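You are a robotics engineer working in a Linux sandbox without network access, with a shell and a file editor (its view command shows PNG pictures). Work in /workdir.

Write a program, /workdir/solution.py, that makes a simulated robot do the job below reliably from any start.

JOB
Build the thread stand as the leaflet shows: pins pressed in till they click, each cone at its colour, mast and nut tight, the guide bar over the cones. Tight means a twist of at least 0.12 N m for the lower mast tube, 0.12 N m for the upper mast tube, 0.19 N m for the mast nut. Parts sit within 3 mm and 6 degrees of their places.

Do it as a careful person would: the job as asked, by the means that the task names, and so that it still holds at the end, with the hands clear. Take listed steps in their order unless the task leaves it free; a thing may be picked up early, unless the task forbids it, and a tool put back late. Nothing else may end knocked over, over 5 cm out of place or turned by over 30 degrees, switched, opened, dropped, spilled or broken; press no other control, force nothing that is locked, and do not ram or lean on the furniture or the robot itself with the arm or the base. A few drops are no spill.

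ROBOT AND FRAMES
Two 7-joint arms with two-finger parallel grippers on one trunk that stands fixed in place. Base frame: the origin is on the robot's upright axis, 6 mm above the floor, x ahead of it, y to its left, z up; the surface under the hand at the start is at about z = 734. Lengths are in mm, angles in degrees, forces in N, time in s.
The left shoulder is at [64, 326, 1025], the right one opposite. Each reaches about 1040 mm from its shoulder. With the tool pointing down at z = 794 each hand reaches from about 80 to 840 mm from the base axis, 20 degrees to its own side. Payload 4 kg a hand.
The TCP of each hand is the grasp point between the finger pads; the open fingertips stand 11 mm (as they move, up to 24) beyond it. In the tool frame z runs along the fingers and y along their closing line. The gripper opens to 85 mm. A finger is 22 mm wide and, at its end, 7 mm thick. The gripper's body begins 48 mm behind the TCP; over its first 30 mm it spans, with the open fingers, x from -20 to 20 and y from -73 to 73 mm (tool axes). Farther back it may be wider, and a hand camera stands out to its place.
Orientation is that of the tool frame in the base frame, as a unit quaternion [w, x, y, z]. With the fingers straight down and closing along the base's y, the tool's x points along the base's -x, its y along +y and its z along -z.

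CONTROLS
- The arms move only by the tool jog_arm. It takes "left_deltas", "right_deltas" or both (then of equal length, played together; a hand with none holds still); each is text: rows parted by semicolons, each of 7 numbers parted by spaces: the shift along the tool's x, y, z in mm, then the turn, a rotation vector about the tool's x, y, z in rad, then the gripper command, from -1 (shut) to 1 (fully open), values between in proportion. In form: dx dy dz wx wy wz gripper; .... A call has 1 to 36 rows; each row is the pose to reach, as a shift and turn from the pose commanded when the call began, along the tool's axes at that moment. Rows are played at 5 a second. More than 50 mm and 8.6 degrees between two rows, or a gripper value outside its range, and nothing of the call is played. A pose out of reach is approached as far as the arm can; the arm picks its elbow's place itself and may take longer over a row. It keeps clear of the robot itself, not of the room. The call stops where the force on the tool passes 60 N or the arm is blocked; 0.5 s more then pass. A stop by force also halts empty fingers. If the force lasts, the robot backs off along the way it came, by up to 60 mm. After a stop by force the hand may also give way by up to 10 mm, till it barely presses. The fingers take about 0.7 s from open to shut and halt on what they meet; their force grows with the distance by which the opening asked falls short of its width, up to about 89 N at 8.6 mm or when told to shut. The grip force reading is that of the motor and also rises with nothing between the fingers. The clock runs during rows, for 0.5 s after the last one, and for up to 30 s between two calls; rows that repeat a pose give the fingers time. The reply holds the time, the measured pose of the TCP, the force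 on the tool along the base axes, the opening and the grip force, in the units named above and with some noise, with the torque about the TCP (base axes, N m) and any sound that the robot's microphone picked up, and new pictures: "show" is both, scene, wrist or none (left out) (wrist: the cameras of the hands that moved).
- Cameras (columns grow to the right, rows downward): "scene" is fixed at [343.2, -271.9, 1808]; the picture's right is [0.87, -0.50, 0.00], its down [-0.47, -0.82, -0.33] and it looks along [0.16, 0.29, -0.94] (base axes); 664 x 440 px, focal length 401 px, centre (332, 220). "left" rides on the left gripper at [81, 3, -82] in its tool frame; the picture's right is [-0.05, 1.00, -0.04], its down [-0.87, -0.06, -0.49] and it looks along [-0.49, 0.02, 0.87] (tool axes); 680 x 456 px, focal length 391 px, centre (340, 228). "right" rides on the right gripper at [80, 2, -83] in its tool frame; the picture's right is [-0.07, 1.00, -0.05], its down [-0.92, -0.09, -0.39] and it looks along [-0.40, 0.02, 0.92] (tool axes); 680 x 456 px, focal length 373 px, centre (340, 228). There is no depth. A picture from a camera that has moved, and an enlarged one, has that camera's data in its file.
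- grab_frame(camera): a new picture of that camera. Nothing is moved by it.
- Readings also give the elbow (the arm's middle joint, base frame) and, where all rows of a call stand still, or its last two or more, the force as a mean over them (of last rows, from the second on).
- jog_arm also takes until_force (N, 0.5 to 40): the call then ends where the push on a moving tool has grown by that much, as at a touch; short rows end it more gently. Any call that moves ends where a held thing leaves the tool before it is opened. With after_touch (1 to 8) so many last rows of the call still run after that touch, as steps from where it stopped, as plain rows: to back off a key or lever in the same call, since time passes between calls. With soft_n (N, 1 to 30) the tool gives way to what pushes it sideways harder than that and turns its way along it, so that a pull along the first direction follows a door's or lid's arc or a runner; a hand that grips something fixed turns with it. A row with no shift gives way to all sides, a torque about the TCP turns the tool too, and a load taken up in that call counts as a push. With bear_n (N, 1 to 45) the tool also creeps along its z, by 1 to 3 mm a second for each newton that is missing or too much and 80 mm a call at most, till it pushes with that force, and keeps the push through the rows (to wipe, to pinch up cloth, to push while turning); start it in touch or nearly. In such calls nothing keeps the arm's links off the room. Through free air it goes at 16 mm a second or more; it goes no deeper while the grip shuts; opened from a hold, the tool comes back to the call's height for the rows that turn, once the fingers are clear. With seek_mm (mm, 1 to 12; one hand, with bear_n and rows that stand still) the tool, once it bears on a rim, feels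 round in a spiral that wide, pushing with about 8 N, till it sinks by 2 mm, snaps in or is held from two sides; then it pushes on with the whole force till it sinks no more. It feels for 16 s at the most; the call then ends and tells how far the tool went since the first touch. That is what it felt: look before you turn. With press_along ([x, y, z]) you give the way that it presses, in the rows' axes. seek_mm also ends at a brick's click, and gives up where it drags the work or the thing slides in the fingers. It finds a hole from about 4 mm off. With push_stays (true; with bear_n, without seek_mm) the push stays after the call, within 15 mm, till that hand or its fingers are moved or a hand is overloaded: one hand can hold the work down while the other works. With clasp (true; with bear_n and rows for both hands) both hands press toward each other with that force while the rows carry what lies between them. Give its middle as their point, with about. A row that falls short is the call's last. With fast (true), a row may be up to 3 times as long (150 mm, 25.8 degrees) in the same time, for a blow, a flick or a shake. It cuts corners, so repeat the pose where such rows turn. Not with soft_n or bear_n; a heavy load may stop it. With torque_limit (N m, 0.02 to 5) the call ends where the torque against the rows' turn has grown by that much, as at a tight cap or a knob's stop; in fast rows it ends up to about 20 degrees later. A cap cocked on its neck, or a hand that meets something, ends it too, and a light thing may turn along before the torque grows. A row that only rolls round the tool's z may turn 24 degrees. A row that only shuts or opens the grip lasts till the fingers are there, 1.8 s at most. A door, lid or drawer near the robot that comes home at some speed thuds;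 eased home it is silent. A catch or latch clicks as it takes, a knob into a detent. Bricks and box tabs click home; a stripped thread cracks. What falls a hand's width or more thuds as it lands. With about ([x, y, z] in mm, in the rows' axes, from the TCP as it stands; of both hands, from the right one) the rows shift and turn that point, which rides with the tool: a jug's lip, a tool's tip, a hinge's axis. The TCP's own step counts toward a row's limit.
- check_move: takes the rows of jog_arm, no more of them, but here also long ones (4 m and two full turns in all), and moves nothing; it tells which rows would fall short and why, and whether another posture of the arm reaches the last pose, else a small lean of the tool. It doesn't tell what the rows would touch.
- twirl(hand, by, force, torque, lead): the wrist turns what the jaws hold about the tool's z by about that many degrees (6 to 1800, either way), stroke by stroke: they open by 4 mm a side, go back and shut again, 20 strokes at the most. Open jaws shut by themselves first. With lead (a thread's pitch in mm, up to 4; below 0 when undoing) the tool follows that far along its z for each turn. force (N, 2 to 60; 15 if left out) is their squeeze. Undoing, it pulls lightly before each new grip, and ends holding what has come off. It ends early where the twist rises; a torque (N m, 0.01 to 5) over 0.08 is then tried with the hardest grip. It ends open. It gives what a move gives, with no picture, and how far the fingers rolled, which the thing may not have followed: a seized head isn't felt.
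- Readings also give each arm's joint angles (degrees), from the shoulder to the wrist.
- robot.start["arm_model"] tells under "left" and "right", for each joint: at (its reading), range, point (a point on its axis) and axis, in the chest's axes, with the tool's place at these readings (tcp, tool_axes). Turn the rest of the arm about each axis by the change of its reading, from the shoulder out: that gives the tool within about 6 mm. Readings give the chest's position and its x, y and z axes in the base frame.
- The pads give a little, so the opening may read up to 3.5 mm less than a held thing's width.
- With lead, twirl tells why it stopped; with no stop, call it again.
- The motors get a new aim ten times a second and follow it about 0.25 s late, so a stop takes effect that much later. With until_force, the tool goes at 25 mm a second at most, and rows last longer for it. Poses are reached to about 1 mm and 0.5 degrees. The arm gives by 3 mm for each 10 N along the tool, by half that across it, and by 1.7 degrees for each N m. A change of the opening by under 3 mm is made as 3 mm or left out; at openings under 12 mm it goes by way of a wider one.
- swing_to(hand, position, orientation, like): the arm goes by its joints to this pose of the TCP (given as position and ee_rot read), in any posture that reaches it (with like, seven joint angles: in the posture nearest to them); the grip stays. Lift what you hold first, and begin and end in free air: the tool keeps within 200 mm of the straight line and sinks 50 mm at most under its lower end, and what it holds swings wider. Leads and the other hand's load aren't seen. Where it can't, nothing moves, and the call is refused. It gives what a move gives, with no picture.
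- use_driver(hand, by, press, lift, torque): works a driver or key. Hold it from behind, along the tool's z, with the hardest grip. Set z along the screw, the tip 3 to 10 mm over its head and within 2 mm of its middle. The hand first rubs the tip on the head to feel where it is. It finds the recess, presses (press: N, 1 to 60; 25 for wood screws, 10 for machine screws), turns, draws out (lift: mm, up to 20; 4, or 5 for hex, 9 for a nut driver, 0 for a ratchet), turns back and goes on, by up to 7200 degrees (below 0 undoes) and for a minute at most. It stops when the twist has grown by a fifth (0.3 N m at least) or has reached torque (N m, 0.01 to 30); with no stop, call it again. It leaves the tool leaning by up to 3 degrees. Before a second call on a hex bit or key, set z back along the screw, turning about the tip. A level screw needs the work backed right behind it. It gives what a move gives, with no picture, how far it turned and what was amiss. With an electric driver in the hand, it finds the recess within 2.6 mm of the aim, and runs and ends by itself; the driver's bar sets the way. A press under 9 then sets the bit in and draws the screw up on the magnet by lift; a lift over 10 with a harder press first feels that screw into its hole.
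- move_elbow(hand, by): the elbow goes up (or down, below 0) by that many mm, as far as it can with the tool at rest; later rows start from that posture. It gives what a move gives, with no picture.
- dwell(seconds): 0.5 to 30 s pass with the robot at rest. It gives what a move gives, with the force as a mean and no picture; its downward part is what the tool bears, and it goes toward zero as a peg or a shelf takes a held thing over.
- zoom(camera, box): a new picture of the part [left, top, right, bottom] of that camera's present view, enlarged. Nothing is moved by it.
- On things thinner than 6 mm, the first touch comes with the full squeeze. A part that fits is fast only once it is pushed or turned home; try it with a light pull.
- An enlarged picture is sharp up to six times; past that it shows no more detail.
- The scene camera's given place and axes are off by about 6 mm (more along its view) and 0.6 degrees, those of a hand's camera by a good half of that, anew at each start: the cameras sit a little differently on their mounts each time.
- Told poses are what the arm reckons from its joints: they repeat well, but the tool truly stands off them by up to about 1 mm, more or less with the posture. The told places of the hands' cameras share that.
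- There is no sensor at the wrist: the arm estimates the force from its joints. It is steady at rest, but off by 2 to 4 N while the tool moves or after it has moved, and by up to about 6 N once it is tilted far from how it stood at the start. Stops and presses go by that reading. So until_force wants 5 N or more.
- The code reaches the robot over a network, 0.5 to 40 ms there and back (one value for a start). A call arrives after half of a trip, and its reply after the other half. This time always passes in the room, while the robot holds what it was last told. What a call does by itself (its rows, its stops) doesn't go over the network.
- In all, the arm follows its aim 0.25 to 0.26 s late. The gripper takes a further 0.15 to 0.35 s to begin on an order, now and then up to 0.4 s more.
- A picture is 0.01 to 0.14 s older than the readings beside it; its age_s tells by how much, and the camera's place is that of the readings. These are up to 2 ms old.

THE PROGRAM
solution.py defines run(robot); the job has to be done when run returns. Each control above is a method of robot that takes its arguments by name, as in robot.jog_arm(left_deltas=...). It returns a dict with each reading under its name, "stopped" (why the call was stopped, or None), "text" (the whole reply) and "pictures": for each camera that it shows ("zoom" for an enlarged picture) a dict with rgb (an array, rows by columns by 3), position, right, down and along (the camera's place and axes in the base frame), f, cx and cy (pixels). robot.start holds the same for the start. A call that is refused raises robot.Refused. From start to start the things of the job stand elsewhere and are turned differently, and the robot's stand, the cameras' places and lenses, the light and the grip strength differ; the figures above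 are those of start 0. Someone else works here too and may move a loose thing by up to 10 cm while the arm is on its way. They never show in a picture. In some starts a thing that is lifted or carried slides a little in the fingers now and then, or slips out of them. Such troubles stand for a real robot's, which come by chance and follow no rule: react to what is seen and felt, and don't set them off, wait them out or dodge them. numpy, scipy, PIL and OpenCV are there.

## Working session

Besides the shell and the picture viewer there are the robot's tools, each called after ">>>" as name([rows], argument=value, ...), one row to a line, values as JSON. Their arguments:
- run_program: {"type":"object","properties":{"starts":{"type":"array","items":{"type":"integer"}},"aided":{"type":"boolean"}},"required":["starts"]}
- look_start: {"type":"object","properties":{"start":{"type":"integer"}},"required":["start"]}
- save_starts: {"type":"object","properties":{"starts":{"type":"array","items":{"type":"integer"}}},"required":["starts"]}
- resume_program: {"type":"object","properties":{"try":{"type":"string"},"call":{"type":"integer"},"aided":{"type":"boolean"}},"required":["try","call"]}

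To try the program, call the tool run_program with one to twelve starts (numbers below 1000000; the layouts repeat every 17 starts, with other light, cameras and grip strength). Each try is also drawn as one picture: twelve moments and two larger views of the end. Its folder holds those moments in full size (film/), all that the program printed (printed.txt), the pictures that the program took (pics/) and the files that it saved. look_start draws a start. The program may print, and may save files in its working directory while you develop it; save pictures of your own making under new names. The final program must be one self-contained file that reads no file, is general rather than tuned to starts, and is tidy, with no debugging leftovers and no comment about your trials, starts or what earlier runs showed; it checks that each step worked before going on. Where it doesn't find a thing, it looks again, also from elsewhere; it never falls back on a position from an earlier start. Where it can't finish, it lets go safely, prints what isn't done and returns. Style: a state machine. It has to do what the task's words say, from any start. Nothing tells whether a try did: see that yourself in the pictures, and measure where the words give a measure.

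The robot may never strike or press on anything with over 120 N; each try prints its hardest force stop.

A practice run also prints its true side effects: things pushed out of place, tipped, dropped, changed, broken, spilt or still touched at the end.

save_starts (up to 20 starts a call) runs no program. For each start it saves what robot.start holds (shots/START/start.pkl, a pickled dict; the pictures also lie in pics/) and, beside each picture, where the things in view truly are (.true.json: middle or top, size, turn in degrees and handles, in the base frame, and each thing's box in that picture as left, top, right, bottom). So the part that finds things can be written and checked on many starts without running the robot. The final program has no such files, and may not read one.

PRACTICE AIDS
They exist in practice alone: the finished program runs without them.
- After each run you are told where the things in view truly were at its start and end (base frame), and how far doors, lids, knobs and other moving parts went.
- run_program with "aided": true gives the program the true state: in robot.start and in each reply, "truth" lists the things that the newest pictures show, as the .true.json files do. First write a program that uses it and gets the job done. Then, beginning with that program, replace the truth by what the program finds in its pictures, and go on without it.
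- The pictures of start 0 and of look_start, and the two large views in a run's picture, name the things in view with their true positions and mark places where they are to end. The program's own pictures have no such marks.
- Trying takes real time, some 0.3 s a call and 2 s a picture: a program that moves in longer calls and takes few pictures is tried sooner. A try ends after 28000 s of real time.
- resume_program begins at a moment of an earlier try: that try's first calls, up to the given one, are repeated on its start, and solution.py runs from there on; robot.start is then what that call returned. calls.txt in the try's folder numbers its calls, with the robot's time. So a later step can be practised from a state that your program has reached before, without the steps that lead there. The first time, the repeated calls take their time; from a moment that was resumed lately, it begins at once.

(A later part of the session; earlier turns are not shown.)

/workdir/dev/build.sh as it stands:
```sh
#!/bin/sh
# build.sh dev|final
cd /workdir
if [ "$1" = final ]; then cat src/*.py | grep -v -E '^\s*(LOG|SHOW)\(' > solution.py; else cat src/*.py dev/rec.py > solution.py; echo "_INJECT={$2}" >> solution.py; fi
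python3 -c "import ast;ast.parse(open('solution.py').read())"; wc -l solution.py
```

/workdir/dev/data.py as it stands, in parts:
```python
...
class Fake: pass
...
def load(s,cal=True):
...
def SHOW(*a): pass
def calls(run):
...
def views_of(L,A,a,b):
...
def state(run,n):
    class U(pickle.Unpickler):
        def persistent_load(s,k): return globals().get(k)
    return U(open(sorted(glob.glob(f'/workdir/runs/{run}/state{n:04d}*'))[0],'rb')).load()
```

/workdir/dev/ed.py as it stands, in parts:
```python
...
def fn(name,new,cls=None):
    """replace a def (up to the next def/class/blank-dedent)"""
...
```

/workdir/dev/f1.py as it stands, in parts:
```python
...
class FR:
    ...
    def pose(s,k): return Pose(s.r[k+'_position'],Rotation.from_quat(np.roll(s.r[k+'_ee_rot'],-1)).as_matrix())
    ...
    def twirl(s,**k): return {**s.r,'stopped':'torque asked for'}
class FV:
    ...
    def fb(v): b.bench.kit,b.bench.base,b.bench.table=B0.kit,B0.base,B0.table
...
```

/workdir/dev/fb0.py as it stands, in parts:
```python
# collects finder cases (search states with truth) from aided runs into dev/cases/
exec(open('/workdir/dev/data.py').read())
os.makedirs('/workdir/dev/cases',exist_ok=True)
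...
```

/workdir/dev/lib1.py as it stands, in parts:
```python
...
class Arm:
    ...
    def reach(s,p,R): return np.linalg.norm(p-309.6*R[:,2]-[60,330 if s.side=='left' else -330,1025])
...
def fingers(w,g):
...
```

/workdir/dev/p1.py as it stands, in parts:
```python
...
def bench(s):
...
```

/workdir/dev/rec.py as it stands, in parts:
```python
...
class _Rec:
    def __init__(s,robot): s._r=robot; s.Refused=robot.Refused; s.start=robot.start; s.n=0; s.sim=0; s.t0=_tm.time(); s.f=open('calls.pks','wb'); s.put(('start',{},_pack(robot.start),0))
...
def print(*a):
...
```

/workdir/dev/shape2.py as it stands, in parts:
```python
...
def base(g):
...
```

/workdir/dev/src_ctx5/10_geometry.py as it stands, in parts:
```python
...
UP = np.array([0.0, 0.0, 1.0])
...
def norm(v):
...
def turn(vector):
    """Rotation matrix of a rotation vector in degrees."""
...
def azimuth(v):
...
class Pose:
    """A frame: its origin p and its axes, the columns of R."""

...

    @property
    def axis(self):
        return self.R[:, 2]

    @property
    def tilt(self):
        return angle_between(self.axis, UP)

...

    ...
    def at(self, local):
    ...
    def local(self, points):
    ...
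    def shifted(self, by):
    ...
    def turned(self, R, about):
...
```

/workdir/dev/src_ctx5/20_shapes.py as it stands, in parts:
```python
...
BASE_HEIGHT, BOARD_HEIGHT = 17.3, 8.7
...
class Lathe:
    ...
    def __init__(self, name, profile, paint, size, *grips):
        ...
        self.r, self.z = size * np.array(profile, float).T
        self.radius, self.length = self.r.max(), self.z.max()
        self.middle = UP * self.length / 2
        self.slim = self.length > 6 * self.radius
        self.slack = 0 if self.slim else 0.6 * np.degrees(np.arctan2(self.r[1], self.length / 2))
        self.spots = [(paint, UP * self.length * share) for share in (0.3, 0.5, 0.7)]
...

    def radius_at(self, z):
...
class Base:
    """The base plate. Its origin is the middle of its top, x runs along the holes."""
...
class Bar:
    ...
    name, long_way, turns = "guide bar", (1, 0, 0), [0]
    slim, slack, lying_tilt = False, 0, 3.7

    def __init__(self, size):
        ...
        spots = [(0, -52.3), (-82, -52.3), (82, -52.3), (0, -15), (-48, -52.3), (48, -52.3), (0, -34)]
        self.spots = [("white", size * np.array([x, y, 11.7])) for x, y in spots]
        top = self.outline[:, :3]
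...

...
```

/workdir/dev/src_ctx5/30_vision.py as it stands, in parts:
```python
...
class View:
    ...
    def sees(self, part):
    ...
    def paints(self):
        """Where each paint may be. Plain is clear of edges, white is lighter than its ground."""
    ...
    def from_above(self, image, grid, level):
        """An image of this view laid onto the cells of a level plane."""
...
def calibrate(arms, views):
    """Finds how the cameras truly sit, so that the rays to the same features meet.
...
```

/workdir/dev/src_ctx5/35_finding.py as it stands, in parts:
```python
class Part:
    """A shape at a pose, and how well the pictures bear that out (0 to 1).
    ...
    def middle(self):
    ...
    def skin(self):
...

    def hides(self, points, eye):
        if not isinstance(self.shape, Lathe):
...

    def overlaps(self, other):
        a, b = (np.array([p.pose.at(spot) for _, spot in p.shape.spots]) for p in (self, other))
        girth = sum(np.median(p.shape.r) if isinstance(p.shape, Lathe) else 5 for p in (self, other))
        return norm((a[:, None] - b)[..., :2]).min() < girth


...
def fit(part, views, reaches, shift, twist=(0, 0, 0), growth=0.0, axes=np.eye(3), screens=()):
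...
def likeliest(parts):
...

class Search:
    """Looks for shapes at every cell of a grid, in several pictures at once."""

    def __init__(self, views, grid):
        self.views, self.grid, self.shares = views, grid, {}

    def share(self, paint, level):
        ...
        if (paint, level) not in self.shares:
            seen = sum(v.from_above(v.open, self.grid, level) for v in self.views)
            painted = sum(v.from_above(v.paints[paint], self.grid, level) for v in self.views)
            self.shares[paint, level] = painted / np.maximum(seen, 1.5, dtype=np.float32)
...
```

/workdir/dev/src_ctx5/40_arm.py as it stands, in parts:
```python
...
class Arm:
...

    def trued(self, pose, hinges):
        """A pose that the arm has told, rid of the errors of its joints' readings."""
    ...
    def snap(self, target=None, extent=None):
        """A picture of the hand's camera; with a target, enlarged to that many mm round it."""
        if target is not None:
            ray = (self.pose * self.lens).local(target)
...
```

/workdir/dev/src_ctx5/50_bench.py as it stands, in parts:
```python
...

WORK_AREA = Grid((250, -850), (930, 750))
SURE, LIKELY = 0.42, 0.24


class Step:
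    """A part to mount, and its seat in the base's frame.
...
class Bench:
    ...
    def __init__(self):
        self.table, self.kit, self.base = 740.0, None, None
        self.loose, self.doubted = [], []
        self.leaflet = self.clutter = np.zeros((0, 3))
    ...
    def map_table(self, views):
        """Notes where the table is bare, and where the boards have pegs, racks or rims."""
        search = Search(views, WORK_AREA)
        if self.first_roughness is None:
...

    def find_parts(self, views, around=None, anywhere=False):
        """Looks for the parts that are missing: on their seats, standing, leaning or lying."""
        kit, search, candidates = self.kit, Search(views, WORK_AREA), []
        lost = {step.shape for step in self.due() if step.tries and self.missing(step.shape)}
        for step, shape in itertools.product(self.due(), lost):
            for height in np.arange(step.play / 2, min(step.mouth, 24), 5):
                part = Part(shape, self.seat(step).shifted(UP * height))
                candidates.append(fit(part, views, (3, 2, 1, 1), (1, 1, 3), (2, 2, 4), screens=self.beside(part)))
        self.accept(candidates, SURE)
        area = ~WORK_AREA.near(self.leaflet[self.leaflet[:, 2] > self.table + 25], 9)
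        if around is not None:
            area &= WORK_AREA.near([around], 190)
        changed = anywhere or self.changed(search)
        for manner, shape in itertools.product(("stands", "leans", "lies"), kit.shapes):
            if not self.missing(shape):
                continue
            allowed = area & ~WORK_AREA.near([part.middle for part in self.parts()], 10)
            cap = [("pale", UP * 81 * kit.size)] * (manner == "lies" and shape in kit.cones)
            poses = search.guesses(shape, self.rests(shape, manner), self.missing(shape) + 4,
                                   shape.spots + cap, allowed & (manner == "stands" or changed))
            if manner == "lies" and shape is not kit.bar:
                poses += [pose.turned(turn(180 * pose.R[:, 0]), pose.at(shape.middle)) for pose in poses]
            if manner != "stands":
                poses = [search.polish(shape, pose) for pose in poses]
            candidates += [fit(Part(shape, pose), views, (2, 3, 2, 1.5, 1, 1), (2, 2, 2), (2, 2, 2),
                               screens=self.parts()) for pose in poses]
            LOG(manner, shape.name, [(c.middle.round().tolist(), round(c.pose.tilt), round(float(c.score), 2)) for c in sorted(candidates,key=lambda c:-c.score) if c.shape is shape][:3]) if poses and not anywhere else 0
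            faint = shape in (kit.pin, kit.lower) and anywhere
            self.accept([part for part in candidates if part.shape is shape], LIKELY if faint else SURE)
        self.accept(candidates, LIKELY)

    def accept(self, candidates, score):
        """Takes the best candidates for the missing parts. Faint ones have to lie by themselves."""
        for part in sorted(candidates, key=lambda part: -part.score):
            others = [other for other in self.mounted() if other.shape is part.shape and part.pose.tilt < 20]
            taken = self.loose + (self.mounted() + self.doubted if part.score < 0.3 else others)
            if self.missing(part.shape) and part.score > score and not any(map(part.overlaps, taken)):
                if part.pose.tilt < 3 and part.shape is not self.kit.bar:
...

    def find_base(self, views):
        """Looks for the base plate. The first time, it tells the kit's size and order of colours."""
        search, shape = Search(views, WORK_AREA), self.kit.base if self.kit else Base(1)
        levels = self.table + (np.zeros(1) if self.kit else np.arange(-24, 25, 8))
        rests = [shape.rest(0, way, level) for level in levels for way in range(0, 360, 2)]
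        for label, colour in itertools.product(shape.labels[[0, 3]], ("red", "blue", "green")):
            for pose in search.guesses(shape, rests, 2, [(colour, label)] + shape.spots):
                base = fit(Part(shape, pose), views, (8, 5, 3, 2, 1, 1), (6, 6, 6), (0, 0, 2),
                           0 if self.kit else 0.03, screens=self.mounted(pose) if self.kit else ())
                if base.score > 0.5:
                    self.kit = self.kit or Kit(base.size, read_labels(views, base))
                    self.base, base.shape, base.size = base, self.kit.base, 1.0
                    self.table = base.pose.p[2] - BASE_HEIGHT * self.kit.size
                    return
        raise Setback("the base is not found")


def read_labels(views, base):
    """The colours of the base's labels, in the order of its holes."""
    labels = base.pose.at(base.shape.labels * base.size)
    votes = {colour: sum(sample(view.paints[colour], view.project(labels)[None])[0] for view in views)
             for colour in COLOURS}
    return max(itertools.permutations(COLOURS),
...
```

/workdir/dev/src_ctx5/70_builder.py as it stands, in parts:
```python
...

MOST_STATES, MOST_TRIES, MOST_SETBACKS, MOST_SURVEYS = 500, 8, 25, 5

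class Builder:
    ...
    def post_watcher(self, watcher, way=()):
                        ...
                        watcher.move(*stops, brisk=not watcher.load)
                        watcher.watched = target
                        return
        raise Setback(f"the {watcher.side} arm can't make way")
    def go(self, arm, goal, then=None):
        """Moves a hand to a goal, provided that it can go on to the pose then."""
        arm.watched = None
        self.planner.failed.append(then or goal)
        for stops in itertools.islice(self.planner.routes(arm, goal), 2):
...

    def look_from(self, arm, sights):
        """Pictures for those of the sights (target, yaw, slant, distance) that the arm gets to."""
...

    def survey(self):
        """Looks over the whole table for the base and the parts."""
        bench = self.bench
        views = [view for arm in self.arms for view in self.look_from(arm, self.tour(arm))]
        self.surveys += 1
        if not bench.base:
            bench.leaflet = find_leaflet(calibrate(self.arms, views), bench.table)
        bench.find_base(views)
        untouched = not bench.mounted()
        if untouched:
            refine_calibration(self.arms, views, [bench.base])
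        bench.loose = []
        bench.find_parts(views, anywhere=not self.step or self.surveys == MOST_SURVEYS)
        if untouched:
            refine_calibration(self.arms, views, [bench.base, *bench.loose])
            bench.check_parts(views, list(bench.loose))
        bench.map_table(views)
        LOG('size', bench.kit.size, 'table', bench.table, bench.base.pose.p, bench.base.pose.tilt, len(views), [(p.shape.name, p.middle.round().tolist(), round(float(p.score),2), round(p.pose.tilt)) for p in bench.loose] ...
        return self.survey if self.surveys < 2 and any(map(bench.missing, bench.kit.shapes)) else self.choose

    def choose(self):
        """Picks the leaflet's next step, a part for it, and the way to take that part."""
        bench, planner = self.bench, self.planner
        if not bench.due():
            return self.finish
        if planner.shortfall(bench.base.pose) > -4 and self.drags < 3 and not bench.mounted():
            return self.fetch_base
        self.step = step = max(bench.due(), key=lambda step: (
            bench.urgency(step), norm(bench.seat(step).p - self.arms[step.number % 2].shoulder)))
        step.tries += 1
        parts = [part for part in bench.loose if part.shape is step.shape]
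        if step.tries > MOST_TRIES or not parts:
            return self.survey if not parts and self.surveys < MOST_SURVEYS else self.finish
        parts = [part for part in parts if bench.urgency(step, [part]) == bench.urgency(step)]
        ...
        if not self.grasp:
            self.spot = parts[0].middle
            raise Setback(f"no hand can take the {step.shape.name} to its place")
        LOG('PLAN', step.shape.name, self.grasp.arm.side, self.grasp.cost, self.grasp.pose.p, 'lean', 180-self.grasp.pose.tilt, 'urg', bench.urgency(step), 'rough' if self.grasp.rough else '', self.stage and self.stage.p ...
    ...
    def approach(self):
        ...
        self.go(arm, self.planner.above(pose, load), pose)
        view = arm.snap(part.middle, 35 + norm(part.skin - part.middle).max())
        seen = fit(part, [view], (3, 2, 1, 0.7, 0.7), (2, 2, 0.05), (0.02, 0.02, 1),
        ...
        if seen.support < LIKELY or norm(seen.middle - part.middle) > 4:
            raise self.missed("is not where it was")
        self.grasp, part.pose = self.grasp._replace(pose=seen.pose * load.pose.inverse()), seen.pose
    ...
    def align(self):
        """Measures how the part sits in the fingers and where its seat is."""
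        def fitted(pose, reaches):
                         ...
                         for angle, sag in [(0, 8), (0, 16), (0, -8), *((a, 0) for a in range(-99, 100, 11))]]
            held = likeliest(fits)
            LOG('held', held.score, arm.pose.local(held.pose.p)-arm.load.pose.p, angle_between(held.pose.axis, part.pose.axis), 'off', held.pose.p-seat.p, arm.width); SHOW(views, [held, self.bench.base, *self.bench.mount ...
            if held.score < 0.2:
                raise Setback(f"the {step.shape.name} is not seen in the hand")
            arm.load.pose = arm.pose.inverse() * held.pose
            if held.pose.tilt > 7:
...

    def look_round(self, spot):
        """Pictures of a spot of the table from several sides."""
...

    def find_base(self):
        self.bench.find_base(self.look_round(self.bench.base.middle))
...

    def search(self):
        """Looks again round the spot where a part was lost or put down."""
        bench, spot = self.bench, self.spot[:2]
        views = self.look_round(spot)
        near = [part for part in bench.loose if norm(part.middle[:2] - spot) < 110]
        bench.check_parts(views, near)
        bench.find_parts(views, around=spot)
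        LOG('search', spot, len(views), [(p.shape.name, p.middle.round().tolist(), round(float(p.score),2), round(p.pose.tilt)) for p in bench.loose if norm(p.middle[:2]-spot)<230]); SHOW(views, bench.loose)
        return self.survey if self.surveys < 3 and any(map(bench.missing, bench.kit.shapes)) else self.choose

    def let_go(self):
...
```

```bash
cd /workdir && cat > dev/fb.py <<'E'
# finder benchmark: fb.py shard [patterns]
exec(open('/workdir/dev/data.py').read())
def LOG(*a): pass
def fcase(f):
    run,n,sub,x=pickle.load(open(f,'rb')); b=state(run,n); V=views_of(sub,b.arms,0,len(sub))
    B=b.bench; B.__dict__.setdefault('suspects',[]); B.doubted=[]
    B.loose=[p for p in B.loose if not(p.shape is b.step.shape and (p.pose.tilt>25 or norm(p.middle-x['centre'])<9))]
    return b,B,V,x
if 'fb' in sys.argv[0]:
  for f in sorted(sum([glob.glob(f'/workdir/dev/cases/*{p}*') for p in sys.argv[2:] or ['']],[]))[int(sys.argv[1])::2]:
    b,B,V,x=fcase(f); t=time.time(); sh=b.step.shape
    B.check_parts(V,[p for p in B.loose if norm(p.middle[:2]-b.spot[:2])<110]); old=list(B.loose); C=[]; acc=B.accept
    B.accept=lambda c,*a:(C.extend(c),acc(c,*a))
    B.find_parts(V,around=b.spot[:2]); C=[p for p in B.loose if p not in old]+B.suspects if 'suspects' in Bench().__dict__ else sorted(C,key=lambda p:-p.score)
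    C=[p for p in C if p.shape is sh]; near=lambda p:norm((p.middle-x['centre'])[:2])<(40 if sh is B.kit.bar else 25)
    g=[p for p in C if near(p)]; o=[p for p in C if not near(p)]
    print(f[19:-4],sh.name[:9],(f'rank {C.index(g[0])} {g[0].score:.2f} err {(g[0].middle-x["centre"]).round().astype(int)} {g[0].pose.tilt-x["tilt"]:.0f}' if g else 'MISSED'),'| other',[(round(float(p.score),2),*p.middle.round().astype(int).tolist()) for p in o[:1]],len(o),'%.0fs'%(time.time()-t),flush=True)
E
cat > dev/two.sh <<'E'
#!/bin/sh
# two.sh script args: both shards
s=$1; shift
timeout 560 python3 $s 0 "$@" > /tmp/s0.txt 2>&1 &
timeout 560 python3 $s 1 "$@" > /tmp/s1.txt 2>&1; wait; cat /tmp/s0.txt /tmp/s1.txt
E
chmod +x dev/two.sh; dev/two.sh dev/fb.py | sort
```

```text
021_130_0158 pin rank 0 0.34 err [-1  0  2] 0 | other [(0.19, 721, 19, 748)] 56 10s
022_121_0088 pin rank 0 0.36 err [ 0 -1  0] 0 | other [(0.16, 672, -373, 748)] 72 8s
022_121_0161 pin rank 0 0.36 err [1 0 0] -0 | other [(0.17, 737, 28, 785)] 36 6s
022_121_0197 pin rank 0 0.27 err [-1  0 -5] 6 | other [(0.2, 602, -8, 775)] 42 12s
022_121_0226 pin rank 0 0.24 err [-1  1  1] 2 | other [(0.21, 696, -168, 752)] 46 11s
022_124_0177 pin rank 0 0.41 err [ 0 -1  0] 1 | other [(0.19, 698, 97, 742)] 62 7s
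022_124_0283 pin rank 0 0.39 err [-1 -1  1] -0 | other [(0.23, 629, 151, 780)] 72 8s
022_124_0321 pin rank 0 0.35 err [ 0 -1  2] 0 | other [(0.17, 590, -296, 736)] 68 7s
022_124_0412 pin rank 0 0.31 err [ 1 -1  2] 0 | other [(0.24, 497, -265, 770)] 42 10s
022_124_0450 lower mas rank 0 0.53 err [0 0 1] 0 | other [(0.13, 599, -277, 786)] 14 1s
022_124_0491 cone hold rank 0 0.72 err [0 0 0] 0 | other [(0.21, 415, 200, 747)] 68 1s
022_124_0527 cone hold rank 0 0.70 err [ 0 -1  0] -0 | other [(0.68, 589, -16, 767)] 112 5s
022_124_0553 cone hold rank 4 0.25 err [ 1  0 -4] -96 | other [(0.69, 590, -16, 767)] 78 2s
022_124_0565 cone hold rank 0 0.69 err [ 0 -1  0] -0 | other [(0.69, 590, -16, 767)] 119 5s
022_130_0127 pin rank 0 0.29 err [0 0 1] 0 | other [(0.24, 774, 44, 748)] 67 11s
022_130_0149 pin rank 0 0.27 err [0 1 1] 0 | other [(0.18, 523, 73, 751)] 72 10s
022_130_0201 pin rank 0 0.32 err [0 0 2] -0 | other [(0.26, 601, 174, 740)] 70 11s
022_130_0288 pin rank 0 0.30 err [1 0 2] -1 | other [(0.18, 615, -222, 778)] 38 10s
022_130_0311 pin rank 0 0.29 err [ 0 -1  1] 1 | other [(0.2, 605, -215, 788)] 42 14s
022_130_0335 pin rank 4 0.22 err [-2 -1 -2] 5 | other [(0.25, 670, -280, 770)] 46 14s
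022_130_0458 lower mas rank 0 0.29 err [0 2 3] 0 | other [(0.17, 719, 261, 783)] 42 11s
022_140_0106 pin rank 0 0.30 err [0 0 0] 1 | other [(0.21, 620, -160, 755)] 66 6s
022_140_0185 lower mas rank 0 0.28 err [ 1 -1 -8] -1 | other [(0.19, 685, -128, 802)] 46 10s
022_140_0197 lower mas rank 0 0.27 err [ 1 -1 -5] 3 | other [(0.23, 691, -107, 749)] 42 11s
```

```bash
cd /workdir && python3 - <<'E'
exec(open('dev/ed.py').read())
sub("SURE, LIKELY = 0.42, 0.24","SURE, LIKELY, FAINT = 0.42, 0.24, 0.16")
sub("self.loose, self.doubted = [], []","self.loose, self.suspects, self.doubted = [], [], []")
fn('check_parts','''
    def ground(self, points):
        """The height of the base, or else of the table, under points."""
        over_base = (abs(self.base.pose.local(points)[..., :2]) < self.base.shape.half - 2).all(-1)
        return np.where(over_base, self.base.pose.p[2], self.table)

    def fit_freely(self, shape, pose, views):
        """The fit near a pose. It counts for nothing where the part would be in the ground."""
        part = fit(Part(shape, pose), views, (2, 3, 2, 1.5, 1, 1), (2, 2, 2), (2, 2, 2), screens=self.parts())
        part.score *= (part.skin[:, 2] - self.ground(part.skin)).min() > -2.5
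        return part

    def fit_lying(self, shape, pose, views):
        """The fits of a round part that lies flat near a pose, with its foot at either end."""
        middle = pose.at(shape.middle)
        ground = float(self.ground(middle))
        levels = {ground, max(ground, self.table + BOARD_HEIGHT)}
        for level, way in itertools.product(levels, azimuth(pose.axis) + np.array([0, 180])):
            rest = shape.rest(shape.lying_tilt, way, level).shifted(middle * [1, 1, 0])
            rest = Search(views).polish(shape, rest, flat=True)
            part = fit(Part(shape, rest), views, (2, 1.5, 1, 1), (2, 2, 0.05), (0.05, 0.05, 2),
                       screens=self.parts())
            part.score *= 1.2 * ((part.skin[:, 2] - self.ground(part.skin)).min() > -2.5)
            yield part

    def check_parts(self, views, parts):
        """Forgets those of the loose parts that the pictures don't show where they were."""
        for part in [part for part in parts if sum(view.sees(part) for view in views) > 1]:
            seen = fit(part, views, (3, 2, 1, 1), (1, 1, 1), (1, 1, 1), screens=self.parts(part))
            if seen.score < min(0.3, 0.6 * part.score):
                self.loose.remove(part)
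            elif seen.score > SURE:
                self.loose.remove(part)
                self.accept([seen])
''')
fn('find_parts','''
    def find_parts(self, views, around=None, anywhere=False):
        """Looks for the parts that are missing: on their seats, standing, leaning or lying.

        What is only faintly seen is noted as a suspect."""
        kit, search, candidates = self.kit, Search(views), []
        lost = {step.shape for step in self.due() if step.tries and self.missing(step.shape)}
        for step, shape in itertools.product(self.due(), lost):
            for height in np.arange(step.play / 2, min(step.mouth, 24), 5):
                part = Part(shape, self.seat(step).shifted(UP * height))
                candidates.append(fit(part, views, (3, 2, 1, 1), (1, 1, 3), (2, 2, 4), screens=self.beside(part)))
        self.accept(candidates)
        area = ~WORK_AREA.near(self.leaflet[self.leaflet[:, 2] > self.table + 25], 9)
        if around is not None:
            area &= WORK_AREA.near([around], 220)
        changed = anywhere or self.changed(search)
        for manner, shape in itertools.product(("stands", "leans", "lies"), kit.shapes):
            if not self.missing(shape):
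                continue
            allowed = area & ~WORK_AREA.near([part.middle for part in self.parts()], 10)
            cap = [("pale", UP * 81 * kit.size)] * (manner == "lies" and shape in kit.cones)
            poses = search.guesses(shape, self.rests(shape, manner), self.missing(shape) + 4,
                                   shape.spots + cap, allowed & (manner == "stands" or changed))
            if manner == "lies" and shape is not kit.bar:
                candidates += [part for pose in poses for part in self.fit_lying(shape, pose, views)]
                poses += [pose.turned(turn(180 * pose.R[:, 0]), pose.at(shape.middle)) for pose in poses]
            if manner != "stands":
                poses = [search.polish(shape, pose) for pose in poses]
            candidates += [self.fit_freely(shape, pose, views) for pose in poses]
            LOG(manner, shape.name, [(c.middle.round().tolist(), round(c.pose.tilt), round(float(c.score), 2)) for c in sorted(candidates,key=lambda c:-c.score) if c.shape is shape][:2]) if poses and not anywhere else 0
            self.accept([part for part in candidates if part.shape is shape])
        self.suspects = []
        for part in sorted(candidates, key=lambda part: -part.score):
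            alike = [other for other in self.suspects + self.doubted if other.shape is part.shape]
            if part.score > FAINT and self.has_room(part) and not any(map(part.overlaps, alike)):
                self.suspects.append(part)
''')
fn('accept','''
    def has_room(self, part):
        """Whether such a part is missing, and would not be in the place of another one."""
        threaded = any(norm(self.seat(step).local(part.middle)[:2]) < 8 for step in self.due())
        others = [other for other in self.parts() if other.shape is part.shape or not threaded]
        return self.missing(part.shape) and not any(map(part.overlaps, others))

    def accept(self, candidates, score=SURE):
        """Takes the best of the candidates for the parts that are missing."""
        for part in sorted(candidates, key=lambda part: -part.score):
            if part.score > score and self.has_room(part):
                if part.pose.tilt < 3 and part.shape is not self.kit.bar:
                    part.pose = Pose(part.middle - part.shape.middle)
                self.loose.append(part)
''')
fn('overlaps','''
    def overlaps(self, other):
        a, b = (np.array([p.pose.at(spot) for _, spot in p.shape.spots]) for p in (self, other))
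        return norm(a[:, None] - b).min() < self.shape.girth + other.shape.girth
''')
sub("self.radius, self.length = self.r.max(), self.z.max()","self.radius, self.length = self.r.max(), self.z.max()\n        self.girth = max(5, 0.7 * self.radius_at(self.length / 2))")
sub("slim, slack, lying_tilt = False, 0, 3.7","slim, slack, girth, lying_tilt = False, 0, 5, 3.7")
fn('polish','''
    def polish(self, shape, pose, flat=False):
        """The pose near the given one in which the shape matches best; if flat, on the same level."""
        shifts = np.mgrid[-4.5:5:1.5, -4.5:5:1.5, -7.5:8:2.5].reshape(3, -1).T
        if flat:
            shifts = np.mgrid[-12:13:1.0, -3:4:1.0, 0:1].reshape(3, -1).T @ turn(-UP * azimuth(pose.axis))
        dice, best = np.random.default_rng(0), -1
        for spread in (0, 0, *np.geomspace(9, 1, 16 if flat else 50)):
            trial = pose.turned(turn(dice.normal(0, spread, 3) * (UP if flat else 1)), pose.at(shape.middle))
            scores = self.match(shape, trial, shifts)
            if scores.max() > best:
                best, pose = scores.max(), trial.shifted(shifts[scores.argmax()])
        return pose
''')
sub('''    def __init__(self, views, grid):
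        self.views, self.grid, self.shares = views, grid, {}''','''    def __init__(self, views):
        self.views, self.grid, self.shares = views, WORK_AREA, {}''')
sub('''class Search:
    """Looks for shapes at every cell of a grid, in several pictures at once."""''','''WORK_AREA = Grid((250, -850), (930, 750))


class Search:
    """Looks for shapes at every cell of the work area, in several pictures at once."""''')
sub("WORK_AREA = Grid((250, -850), (930, 750))\nSURE","SURE")
sub("search = Search(views, WORK_AREA)","search = Search(views)")
sub("Search(views, WORK_AREA), self.kit.base","Search(views), self.kit.base")
s=open('dev/data.py').read()
s=s.replace("    return U(open(sorted(glob.glob(f'/workdir/runs/{run}/state{n:04d}*'))[0],'rb')).load()","    b=U(open(sorted(glob.glob(f'/workdir/runs/{run}/state{n:04d}*'))[0],'rb')).load()\n    for s in b.bench.kit.shapes:\n        if isinstance(s,Lathe): s.girth=max(5,.7*s.radius_at(s.length/2))\n    b.bench.__dict__.setdefault('suspects',[]); return b")
open('dev/data.py','w').write(s)
E
dev/two.sh dev/fb.py | sort | cut -c1-110
```

```text
021_130_0158 pin rank 0 0.37 err [-1  0  1] -0 | other [(0.23, 584, -131, 743)] 2 13s
022_121_0088 pin rank 0 0.43 err [ 0 -1 -1] 0 | other [] 0 10s
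022_121_0161 pin rank 0 0.43 err [ 1  0 -1] 0 | other [] 0 8s
022_121_0197 pin rank 0 0.36 err [-1  1  0] 0 | other [(0.19, 580, -305, 761)] 2 15s
022_121_0226 pin rank 0 0.32 err [-1  1  0] -0 | other [(0.28, 358, -211, 744)] 5 14s
022_124_0177 pin rank 0 0.47 err [ 0 -1  0] 0 | other [] 0 9s
022_124_0283 pin rank 0 0.47 err [ 0 -1  0] 0 | other [] 0 12s
022_124_0321 pin rank 0 0.42 err [ 0 -1  1] 0 | other [] 0 9s
022_124_0412 pin rank 0 0.36 err [ 1 -1  1] 0 | other [(0.22, 335, 26, 737)] 2 11s
022_124_0450 lower mas rank 0 0.53 err [0 0 1] 0 | other [] 0 1s
022_124_0491 cone hold rank 0 0.72 err [0 0 0] 0 | other [] 0 1s
022_124_0527 cone hold rank 0 0.70 err [ 0 -1  0] -0 | other [] 0 6s
022_124_0553 cone hold rank 0 0.67 err [ 0 -1  0] -0 | other [] 0 6s
022_124_0565 cone hold rank 0 0.78 err [ 0 -1  1] 2 | other [] 0 6s
022_130_0127 pin rank 0 0.35 err [0 0 0] 0 | other [] 0 14s
022_130_0149 pin rank 0 0.32 err [-1  1  1] -0 | other [(0.2, 585, 388, 771)] 2 13s
022_130_0201 pin rank 0 0.39 err [1 0 1] 0 | other [(0.29, 600, 175, 739)] 3 13s
022_130_0288 pin rank 0 0.35 err [1 0 1] -0 | other [(0.18, 557, 92, 755)] 1 12s
022_130_0311 pin rank 0 0.34 err [ 0 -1  1] -0 | other [(0.26, 445, 139, 739)] 5 16s
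022_130_0335 pin rank 0 0.31 err [-1  0  1] 0 | other [(0.2, 593, -141, 739)] 2 16s
022_130_0458 lower mas rank 0 0.29 err [0 2 0] -0 | other [(0.18, 562, 105, 750)] 2 13s
022_140_0106 pin rank 0 0.38 err [ 0 -1  0] 0 | other [(0.16, 617, -162, 762)] 1 8s
022_140_0185 lower mas rank 0 0.48 err [0 0 0] 0 | other [] 0 13s
022_140_0197 lower mas rank 0 0.43 err [0 0 0] 0 | other [] 0 12s
```

```bash
cd /workdir && python3 - <<'E'
exec(open('dev/ed.py').read())
fn('overlaps','''
    def overlaps(self, other):
        a, b = (part.pose.at(part.shape.core) for part in (self, other))
        return norm(a[:, None] - b).min() < self.shape.girth + other.shape.girth
''')
sub("        self.middle = UP * self.length / 2\n","        self.middle = UP * self.length / 2\n        self.core = self.middle + np.linspace(-UP, UP, 11) * max(0, self.length / 2 - 1.5 * self.girth)\n")
sub('''        self.spots = [("white", size * np.array([x, y, 11.7])) for x, y in spots]''','''        self.core = size * np.array([(x, y, 11.7) for x, y in spots])
        self.spots = [("white", spot) for spot in self.core]''')
fn('fit_freely','''
    def above_ground(self, part):
        return (part.skin[:, 2] - self.ground(part.skin)).min() > -2.5

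    def fit_freely(self, shape, pose, views):
        part = fit(Part(shape, pose), views, (2, 3, 2, 1.5, 1, 1), (2, 2, 2), (2, 2, 2), screens=self.parts())
        part.score *= self.above_ground(part)
        return part
''')
sub("part.score *= 1.2 * ((part.skin[:, 2] - self.ground(part.skin)).min() > -2.5)","part.score *= 1.2 * self.above_ground(part)")
sub('''"""The fits of a round part that lies flat near a pose, with its foot at either end."""''','''"""The fits of a round part that lies flat near a pose, with its foot at either end.

        They are favoured, since a part is more often flat than propped."""''')
fn('check_parts','''
    def check_parts(self, views, parts):
        """Forgets those of the loose parts that the pictures don't show where they were."""
        for part in [part for part in parts if sum(view.sees(part) for view in views) > 1]:
            seen = fit(part, views, (3, 2, 1, 1), (1, 1, 1), (1, 1, 1), screens=self.beside(part))
            if seen.score < 0.6 * part.score:
                self.loose.remove(part)
            elif part.pose.tilt < 30:
                part.pose = plumbed(seen)

    def check_suspect(self, views, suspect):
        """Accepts a suspect, or doubts it, by enlarged pictures of it."""
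        shape, pose = suspect.shape, suspect.pose
        fits = [fit(suspect, views, (4, 3, 2, 1.5, 1, 1), (2, 2, 2), (2, 2, 2), screens=self.beside(suspect))]
        if pose.tilt > 60 and shape is not self.kit.bar:
            fits += [self.fit_freely(shape, reversed_pose(shape, pose), views),
                     *self.fit_lying(shape, pose, views)]
        seen = likeliest(fits)
        LOG('INSPECT', shape.name, suspect.middle, suspect.score, '->', seen.score, seen.support, seen.middle-suspect.middle, round(seen.pose.tilt)); SHOW(views, [seen])
        if seen.score > 0.3:
            suspect.pose = seen.pose
            self.accept([suspect], 0)
        else:
            self.doubted.append(suspect)
''')
sub("poses += [pose.turned(turn(180 * pose.R[:, 0]), pose.at(shape.middle)) for pose in poses]","poses += [reversed_pose(shape, pose) for pose in poses]")
sub('''                if part.pose.tilt < 3 and part.shape is not self.kit.bar:
                    part.pose = Pose(part.middle - part.shape.middle)
                self.loose.append(part)''','''                part.pose = plumbed(part)
                self.loose.append(part)''')
sub('''def read_labels(views, base):''','''def plumbed(part):
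    """A part's pose; quite upright if it is round and stands nearly so."""
    stands = part.pose.tilt < 3 and isinstance(part.shape, Lathe)
    return Pose(part.middle - part.shape.middle) if stands else part.pose


def reversed_pose(shape, pose):
    return pose.turned(turn(180 * pose.R[:, 0]), pose.at(shape.middle))


def read_labels(views, base):''')
sub('''            alike = [other for other in self.suspects + self.doubted if other.shape is part.shape]
            if part.score > FAINT and self.has_room(part) and not any(map(part.overlaps, alike)):
                self.suspects.append(part)''','''            alike = [other for other in self.suspects + self.doubted if other.shape is part.shape]
            enough = sum(other.shape is part.shape for other in self.suspects) > self.missing(part.shape) + 1
            if part.score > FAINT and self.has_room(part) and not (enough or any(map(part.overlaps, alike))):
                self.suspects.append(part)''')
fn('find_base','''
    def find_base(self, views):
        """Looks for the base plate. The first time, it tells the kit's size and order of colours."""
        def poses():
            if self.base:
                yield self.base.pose
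            levels = self.table + (np.zeros(1) if self.kit else np.arange(-24, 25, 8))
            rests = [shape.rest(0, way, level) for level in levels for way in range(0, 360, 2)]
            for label, colour in itertools.product(shape.labels[[0, 3]], ("red", "blue", "green")):
                yield from search.guesses(shape, rests, 2, [(colour, label)] + shape.spots)

        search, shape = Search(views), self.kit.base if self.kit else Base(1)
        for pose in poses():
            base = fit(Part(shape, pose), views, (8, 5, 3, 2, 1, 1), (6, 6, 6), (0, 0, 2),
                       0 if self.kit else 0.03, screens=self.mounted(pose) if self.kit else ())
            if base.score > 0.5:
                self.kit = self.kit or Kit(base.size, read_labels(views, base))
                self.base, base.shape, base.size = base, self.kit.base, 1.0
                self.table = base.pose.p[2] - BASE_HEIGHT * self.kit.size
                return
        raise Setback("the base is not found")
''',cls='Bench')
# builder
sub("MOST_STATES, MOST_TRIES, MOST_SETBACKS, MOST_SURVEYS = 500, 8, 25, 5","MOST_STATES, MOST_TRIES, MOST_SETBACKS, MOST_SURVEYS = 600, 10, 30, 4")
fn('look_from','''
    def look_from(self, arm, sights, extent=None):
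        """Pictures for those of the sights (target, yaw, slant, distance) that the arm gets to."""
        views = []
        arm.opening = 0 if arm.load else OPEN
        for sight in sights:
            for pose in itertools.islice(self.planner.viewpoints(arm, *sight), 0, 9, 4):
                with contextlib.suppress(Setback):
                    self.go(arm, pose)
                    views.append(arm.snap(sight[0], extent))
                    break
        return views

    def look_round(self, target, extent=None):
        """Pictures of a point from several sides."""
        views = []
        for arm in sorted(self.arms, key=lambda arm: (bool(arm.load), norm(target - arm.shoulder))):
            if len(views) < 4:
                spins = np.array([-130, -45, 45, 130]) * (1 if arm.sign * arm.joints[6] > 0 else -1)
                views += self.look_from(arm, [(target, azimuth(target - arm.shoulder) + spin, 27, 310)
                                              for spin in spins], extent)
        return views
''')
s=open('src/70_builder.py').read()
a=s.index('    def look_round(self, spot):'); b=s.index('    def find_base(self):'); open('src/70_builder.py','w').write(s[:a]+s[b:])
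sub('''"""A picture of the hand's camera; with a target, enlarged to that many mm round it."""
        if target is not None:''','''"""A picture of the hand's camera; with an extent, enlarged to that many mm round a target."""
        if extent:''')
fn('survey','''
    def survey(self):
        """Looks over the whole table for the base and the parts."""
        bench, first = self.bench, not self.bench.base
        views = [view for arm in self.arms for view in self.look_from(arm, self.tour(arm))]
        self.surveys += 1
        if first:
            bench.leaflet = find_leaflet(calibrate(self.arms, views), bench.table)
        bench.find_base(views)
        if first:
            refine_calibration(self.arms, views, [bench.base])
        if self.surveys == MOST_SURVEYS - 1:
            bench.doubted = []
        bench.check_parts(views, bench.loose)
        bench.find_parts(views, anywhere=not self.step or self.surveys == MOST_SURVEYS)
        if first:
            refine_calibration(self.arms, views, [bench.base, *bench.loose])
            bench.check_parts(views, bench.loose)
        bench.map_table(views)
        LOG('size', bench.kit.size, 'table', bench.table, bench.base.pose.p, bench.base.pose.tilt, len(views), [(p.shape.name, p.middle.round().tolist(), round(float(p.score),2), round(p.pose.tilt)) for p in bench.loose])
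        return self.inspect

    def inspect(self):
        """Looks closely at what may be a missing part. While one is missing, it surveys anew."""
        bench = self.bench
        for suspect in filter(bench.has_room, bench.suspects):
            bench.check_suspect(self.look_round(suspect.middle, 35 + suspect.extent), suspect)
        if not any(map(bench.missing, bench.kit.shapes)):
            self.surveys = 0
        elif self.surveys < MOST_SURVEYS:
            return self.survey
        return self.choose
''')
sub('''        if step.tries > MOST_TRIES or not parts:
            return self.survey if not parts and self.surveys < MOST_SURVEYS else self.finish''','''        if step.tries > MOST_TRIES or not parts:
            return self.finish''')
fn('search','''
    def search(self):
        """Looks again round the spot where a part was lost or put down."""
        bench, spot = self.bench, np.r_[self.spot[:2], self.bench.table + 20]
        views = self.look_round(spot)
        bench.check_parts(views, [part for part in bench.loose if norm((part.middle - spot)[:2]) < 110])
        bench.find_parts(views, around=spot)
        LOG('search', spot, len(views), [(p.shape.name, p.middle.round().tolist(), round(float(p.score),2), round(p.pose.tilt)) for p in bench.loose if norm(p.middle-spot)<230]); SHOW(views, bench.loose + bench.suspects[:1])
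        return self.inspect
''')
sub("view = arm.snap(part.middle, 35 + norm(part.skin - part.middle).max())","view = arm.snap(part.middle, 35 + part.extent)")
sub('''    def hides(self, points, eye):''','''    @property
    def extent(self):
        return norm(self.shape.skin - self.shape.middle).max()

    def hides(self, points, eye):''')
sub('''            seen = sum(v.from_above(v.open, self.grid, level) for v in self.views)
            painted = sum(v.from_above(v.paints[paint], self.grid, level) for v in self.views)''','''            seen, painted = np.zeros((2, *self.grid.shape), np.uint8)
            for view in self.views:
                seen += view.from_above(view.open, self.grid, level)
                painted += view.from_above(view.paints[paint], self.grid, level)''')
fn('missed','''
    def missed(self, part, how):
        """Forgets a part that could not be taken, so that it is looked for anew."""
        self.bench.loose.remove(part)
        self.spot = part.middle
        if self.grasp:
            self.planner.failed.append(self.grasp.pose)
        if part.score < 0.28:
            self.bench.doubted.append(part)
        return Setback(f"the {part.shape.name} {how}")
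''')
s=open('src/70_builder.py').read(); open('src/70_builder.py','w').write(s.replace('self.missed("','self.missed(part, "'))
sub('''            self.spot = parts[0].middle
            raise Setback(f"no hand can take the {step.shape.name} to its place")''','''            raise self.missed(parts[0], "can't be taken by either hand")''')
# in-hand check
sub('''            held = likeliest(fits)
            LOG('held',''','''            held = likeliest(fits)
            if held.score < 0.35:
                held = fits[0] if fits[0].score > FAINT else part
            LOG('held', likeliest(fits).score,''')
sub('''            if held.score < 0.2:
                raise Setback(f"the {step.shape.name} is not seen in the hand")
''','')
sub('''"""Measures how the part sits in the fingers and where its seat is."""''','''"""Measures where the seat is and, unless the hand hides it, how the part sits in the fingers."""''')
# posture
sub('''                        watcher.watched = target
                        return''','''                        if watcher.twisted:
                            watcher.unfold(pose)
                        watcher.watched = target
                        return''')
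sub('''        arm.watched = None
        self.planner.failed.append(then or goal)''','''        if arm.twisted and not then:
            with contextlib.suppress(Setback):
                self.post_watcher(arm)
        arm.watched = None
        self.planner.failed.append(then or goal)''')
sub('''    def trued(self, pose, hinges):''','''    @property
    def twisted(self):
        """Whether the upper arm of an empty hand has wound itself far round."""
        return abs(self.joints[2]) > 100 and not self.load

    def trued(self, pose, hinges):''')
s=open('dev/data.py').read()
s=s.replace("s.girth=max(5,.7*s.radius_at(s.length/2))","s.girth=max(5,.7*s.radius_at(s.length/2)); s.core=s.middle+np.linspace(-UP,UP,11)*max(0,s.length/2-1.5*s.girth)\n        else: s.core=np.array([p for _,p in s.spots])")
open('dev/data.py','w').write(s)
E
cat > /tmp/j.py <<'E'
exec(open('/workdir/dev/data.py').read())
for run in sorted(glob.glob('/workdir/runs/02[0-2]*')):
    L=calls(run.split('/')[-1]); o=run[-12:]
    for h in ('left','right'):
        J=np.array([[i,*r[h+'_joint angles'],r[h+'_elbow'][2]] for i,(n,kw,r,t) in enumerate(L) if not isinstance(r,str) and n=='jog_arm' and h+'_deltas' in kw])
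        tw=abs(J[:,3])>100; o+=f' {h[0]} '+' '.join(f'{int(j[0])}:({int(j[1])},{int(j[2])},{int(j[3])})' for j in J[tw&~np.r_[False,tw[:-1]]][:4])
    print(o)
E
timeout 300 python3 /tmp/j.py
```

```text
/020_start21 l 6:(63,37,104) r 
/020_start23 l  r 
/020_start24 l  r 
021_start121 l  r 2:(67,36,104) 46:(69,36,106)
021_start129 l 6:(65,33,101) r 2:(68,36,102) 46:(66,38,105)
021_start130 l 5:(65,36,103) r 
021_start135 l 6:(58,37,101) r 3:(70,36,105) 46:(71,34,104)
022_start121 l 176:(-49,-10,-111) 306:(-40,-10,-106) r 2:(67,36,104) 46:(70,32,102)
022_start124 l 5:(64,38,107) r 3:(75,32,103) 46:(75,31,101) 96:(69,20,121) 235:(-156,-37,-109)
022_start130 l 5:(65,36,102) r 
022_start140 l  r 
```

```bash
cd /workdir && python3 - <<'E'
exec(open('dev/ed.py').read())
sub('''        if arm.twisted and not then:
            with contextlib.suppress(Setback):
                self.post_watcher(arm)
        arm.watched = None
''','''        opening, arm.watched = arm.opening, None
        if arm.twisted:
            with contextlib.suppress(Setback, self.robot.Refused):
                self.post_watcher(arm)
        arm.opening, arm.watched = opening, None
''')
sub('''"""Whether the upper arm of an empty hand has wound itself far round."""
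        return abs(self.joints[2]) > 100 and not self.load''','''"""Whether the hand is empty and the shoulder has flipped over, which narrows its reach."""
        return self.joints[1] < -20 and abs(self.joints[2]) > 80 and not self.load''')
E
cat > dev/x1.py <<'E'

# experiment: tightening with weak grips
Bench.due=lambda s:[x for x in s.kit.steps if x.number==3 and not x.done]
def _screw(self):
    arm,rb=self.arm,self.robot; h=arm.side; arm.load=None
    def yaw():
        r=rb.grab_frame(camera='scene'); return [x['yaw'] for x in r['truth'] if 'lower mast' in x['name']]
    def tw(by,f,t):
        r=arm.read(rb.twirl(hand=h,by=by,force=f,torque=t,lead=1.25)); arm.opening=arm.width; LOG('TW',by,f,t,r.get('fingers rolled'),r.get('strokes'),r['stopped'],yaw()); return r['stopped']
    def M(r): return round(r[h+'_moment'][2]*100)
    def roll(a,n,**o): P=arm.pose; return arm.jog([P*Pose(R=turn(UP*a*min(1,(k+1)/n))) for k in range(n+2)],**o)
    def still(): return M(arm.jog([arm.pose]*3))
    P0=arm.pose
    def home(): arm.move(Pose([*P0.p[:2],arm.pose.p[2]],P0.R))
    for by in (900,300,150,150,150):
        if tw(by,30,.14): break
    for k in range(3):
        home(); o=[still()]; arm.grip(0); o+=[still(),'roll']
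        for j in range(6):
            o.append(M(roll(4,4)))
            if abs(o[-1]-o[1])>45: break
        o+=['still',still(),still(),'open']; arm.grip(20); o+=[still(),still(),'free',M(roll(4,4)),M(roll(4,4)),'back',M(roll(-4,4)),M(roll(-4,4))]; LOG('OWN',o,yaw(),arm.joints[6])
    for lim in (.08,.12,.16,.2,.25):
        home(); arm.grip(0); j=arm.pose; r=roll(25,25,torque_limit=lim); a=(j.inverse()*arm.pose).angle; m=still(); arm.grip(20); LOG('LIM',lim,a,r['stopped'],m-still(),yaw())
    for f in (15,30,60): home(); tw(300,f,.14)
    home(); arm.grip(0); o=[still()]
    for j in range(8): o.append((M(roll(-3,3)),*yaw()))
    arm.grip(20); LOG('UNDO',o,still())
    arm.grip(0); o=[still()]
    for j in range(12): o.append((M(roll(3,3)),*yaw()))
    arm.grip(20); LOG('REDO',o,still())
    self.fast=True; self.placed.pose=self.bench.seat(self.step); return self.release
Builder.screw=_screw
E
timeout 200 python3 dev/f1.py 0 28 28 | tail -3 | cut -c1-200; dev/build.sh dev; cat dev/x1.py >> solution.py
```

```text
The thread stand is built.
28: ('drag', (65, array([-61.08,  22.23,   0.  ])), array([653.2 ,  75.62, 748.89])) piL1.6 piL0.9 piL0.7 piL0.7 loR2.2 loL0.8 hoL0.7 hoL1.3 hoL0.2 hoL1.1 blR1.4 grR0.7 yeR1.0 reR0.2 upR2.0 upL1.4 guL
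2017 solution.py
```

```bash
cd /workdir && tail -3 solution.py && ls runs | tail -4
```

```text
    arm.grip(20); LOG('REDO',o,still())
    self.fast=True; self.placed.pose=self.bench.seat(self.step); return self.release
Builder.screw=_screw
022_start121
022_start124
022_start130
022_start140
```

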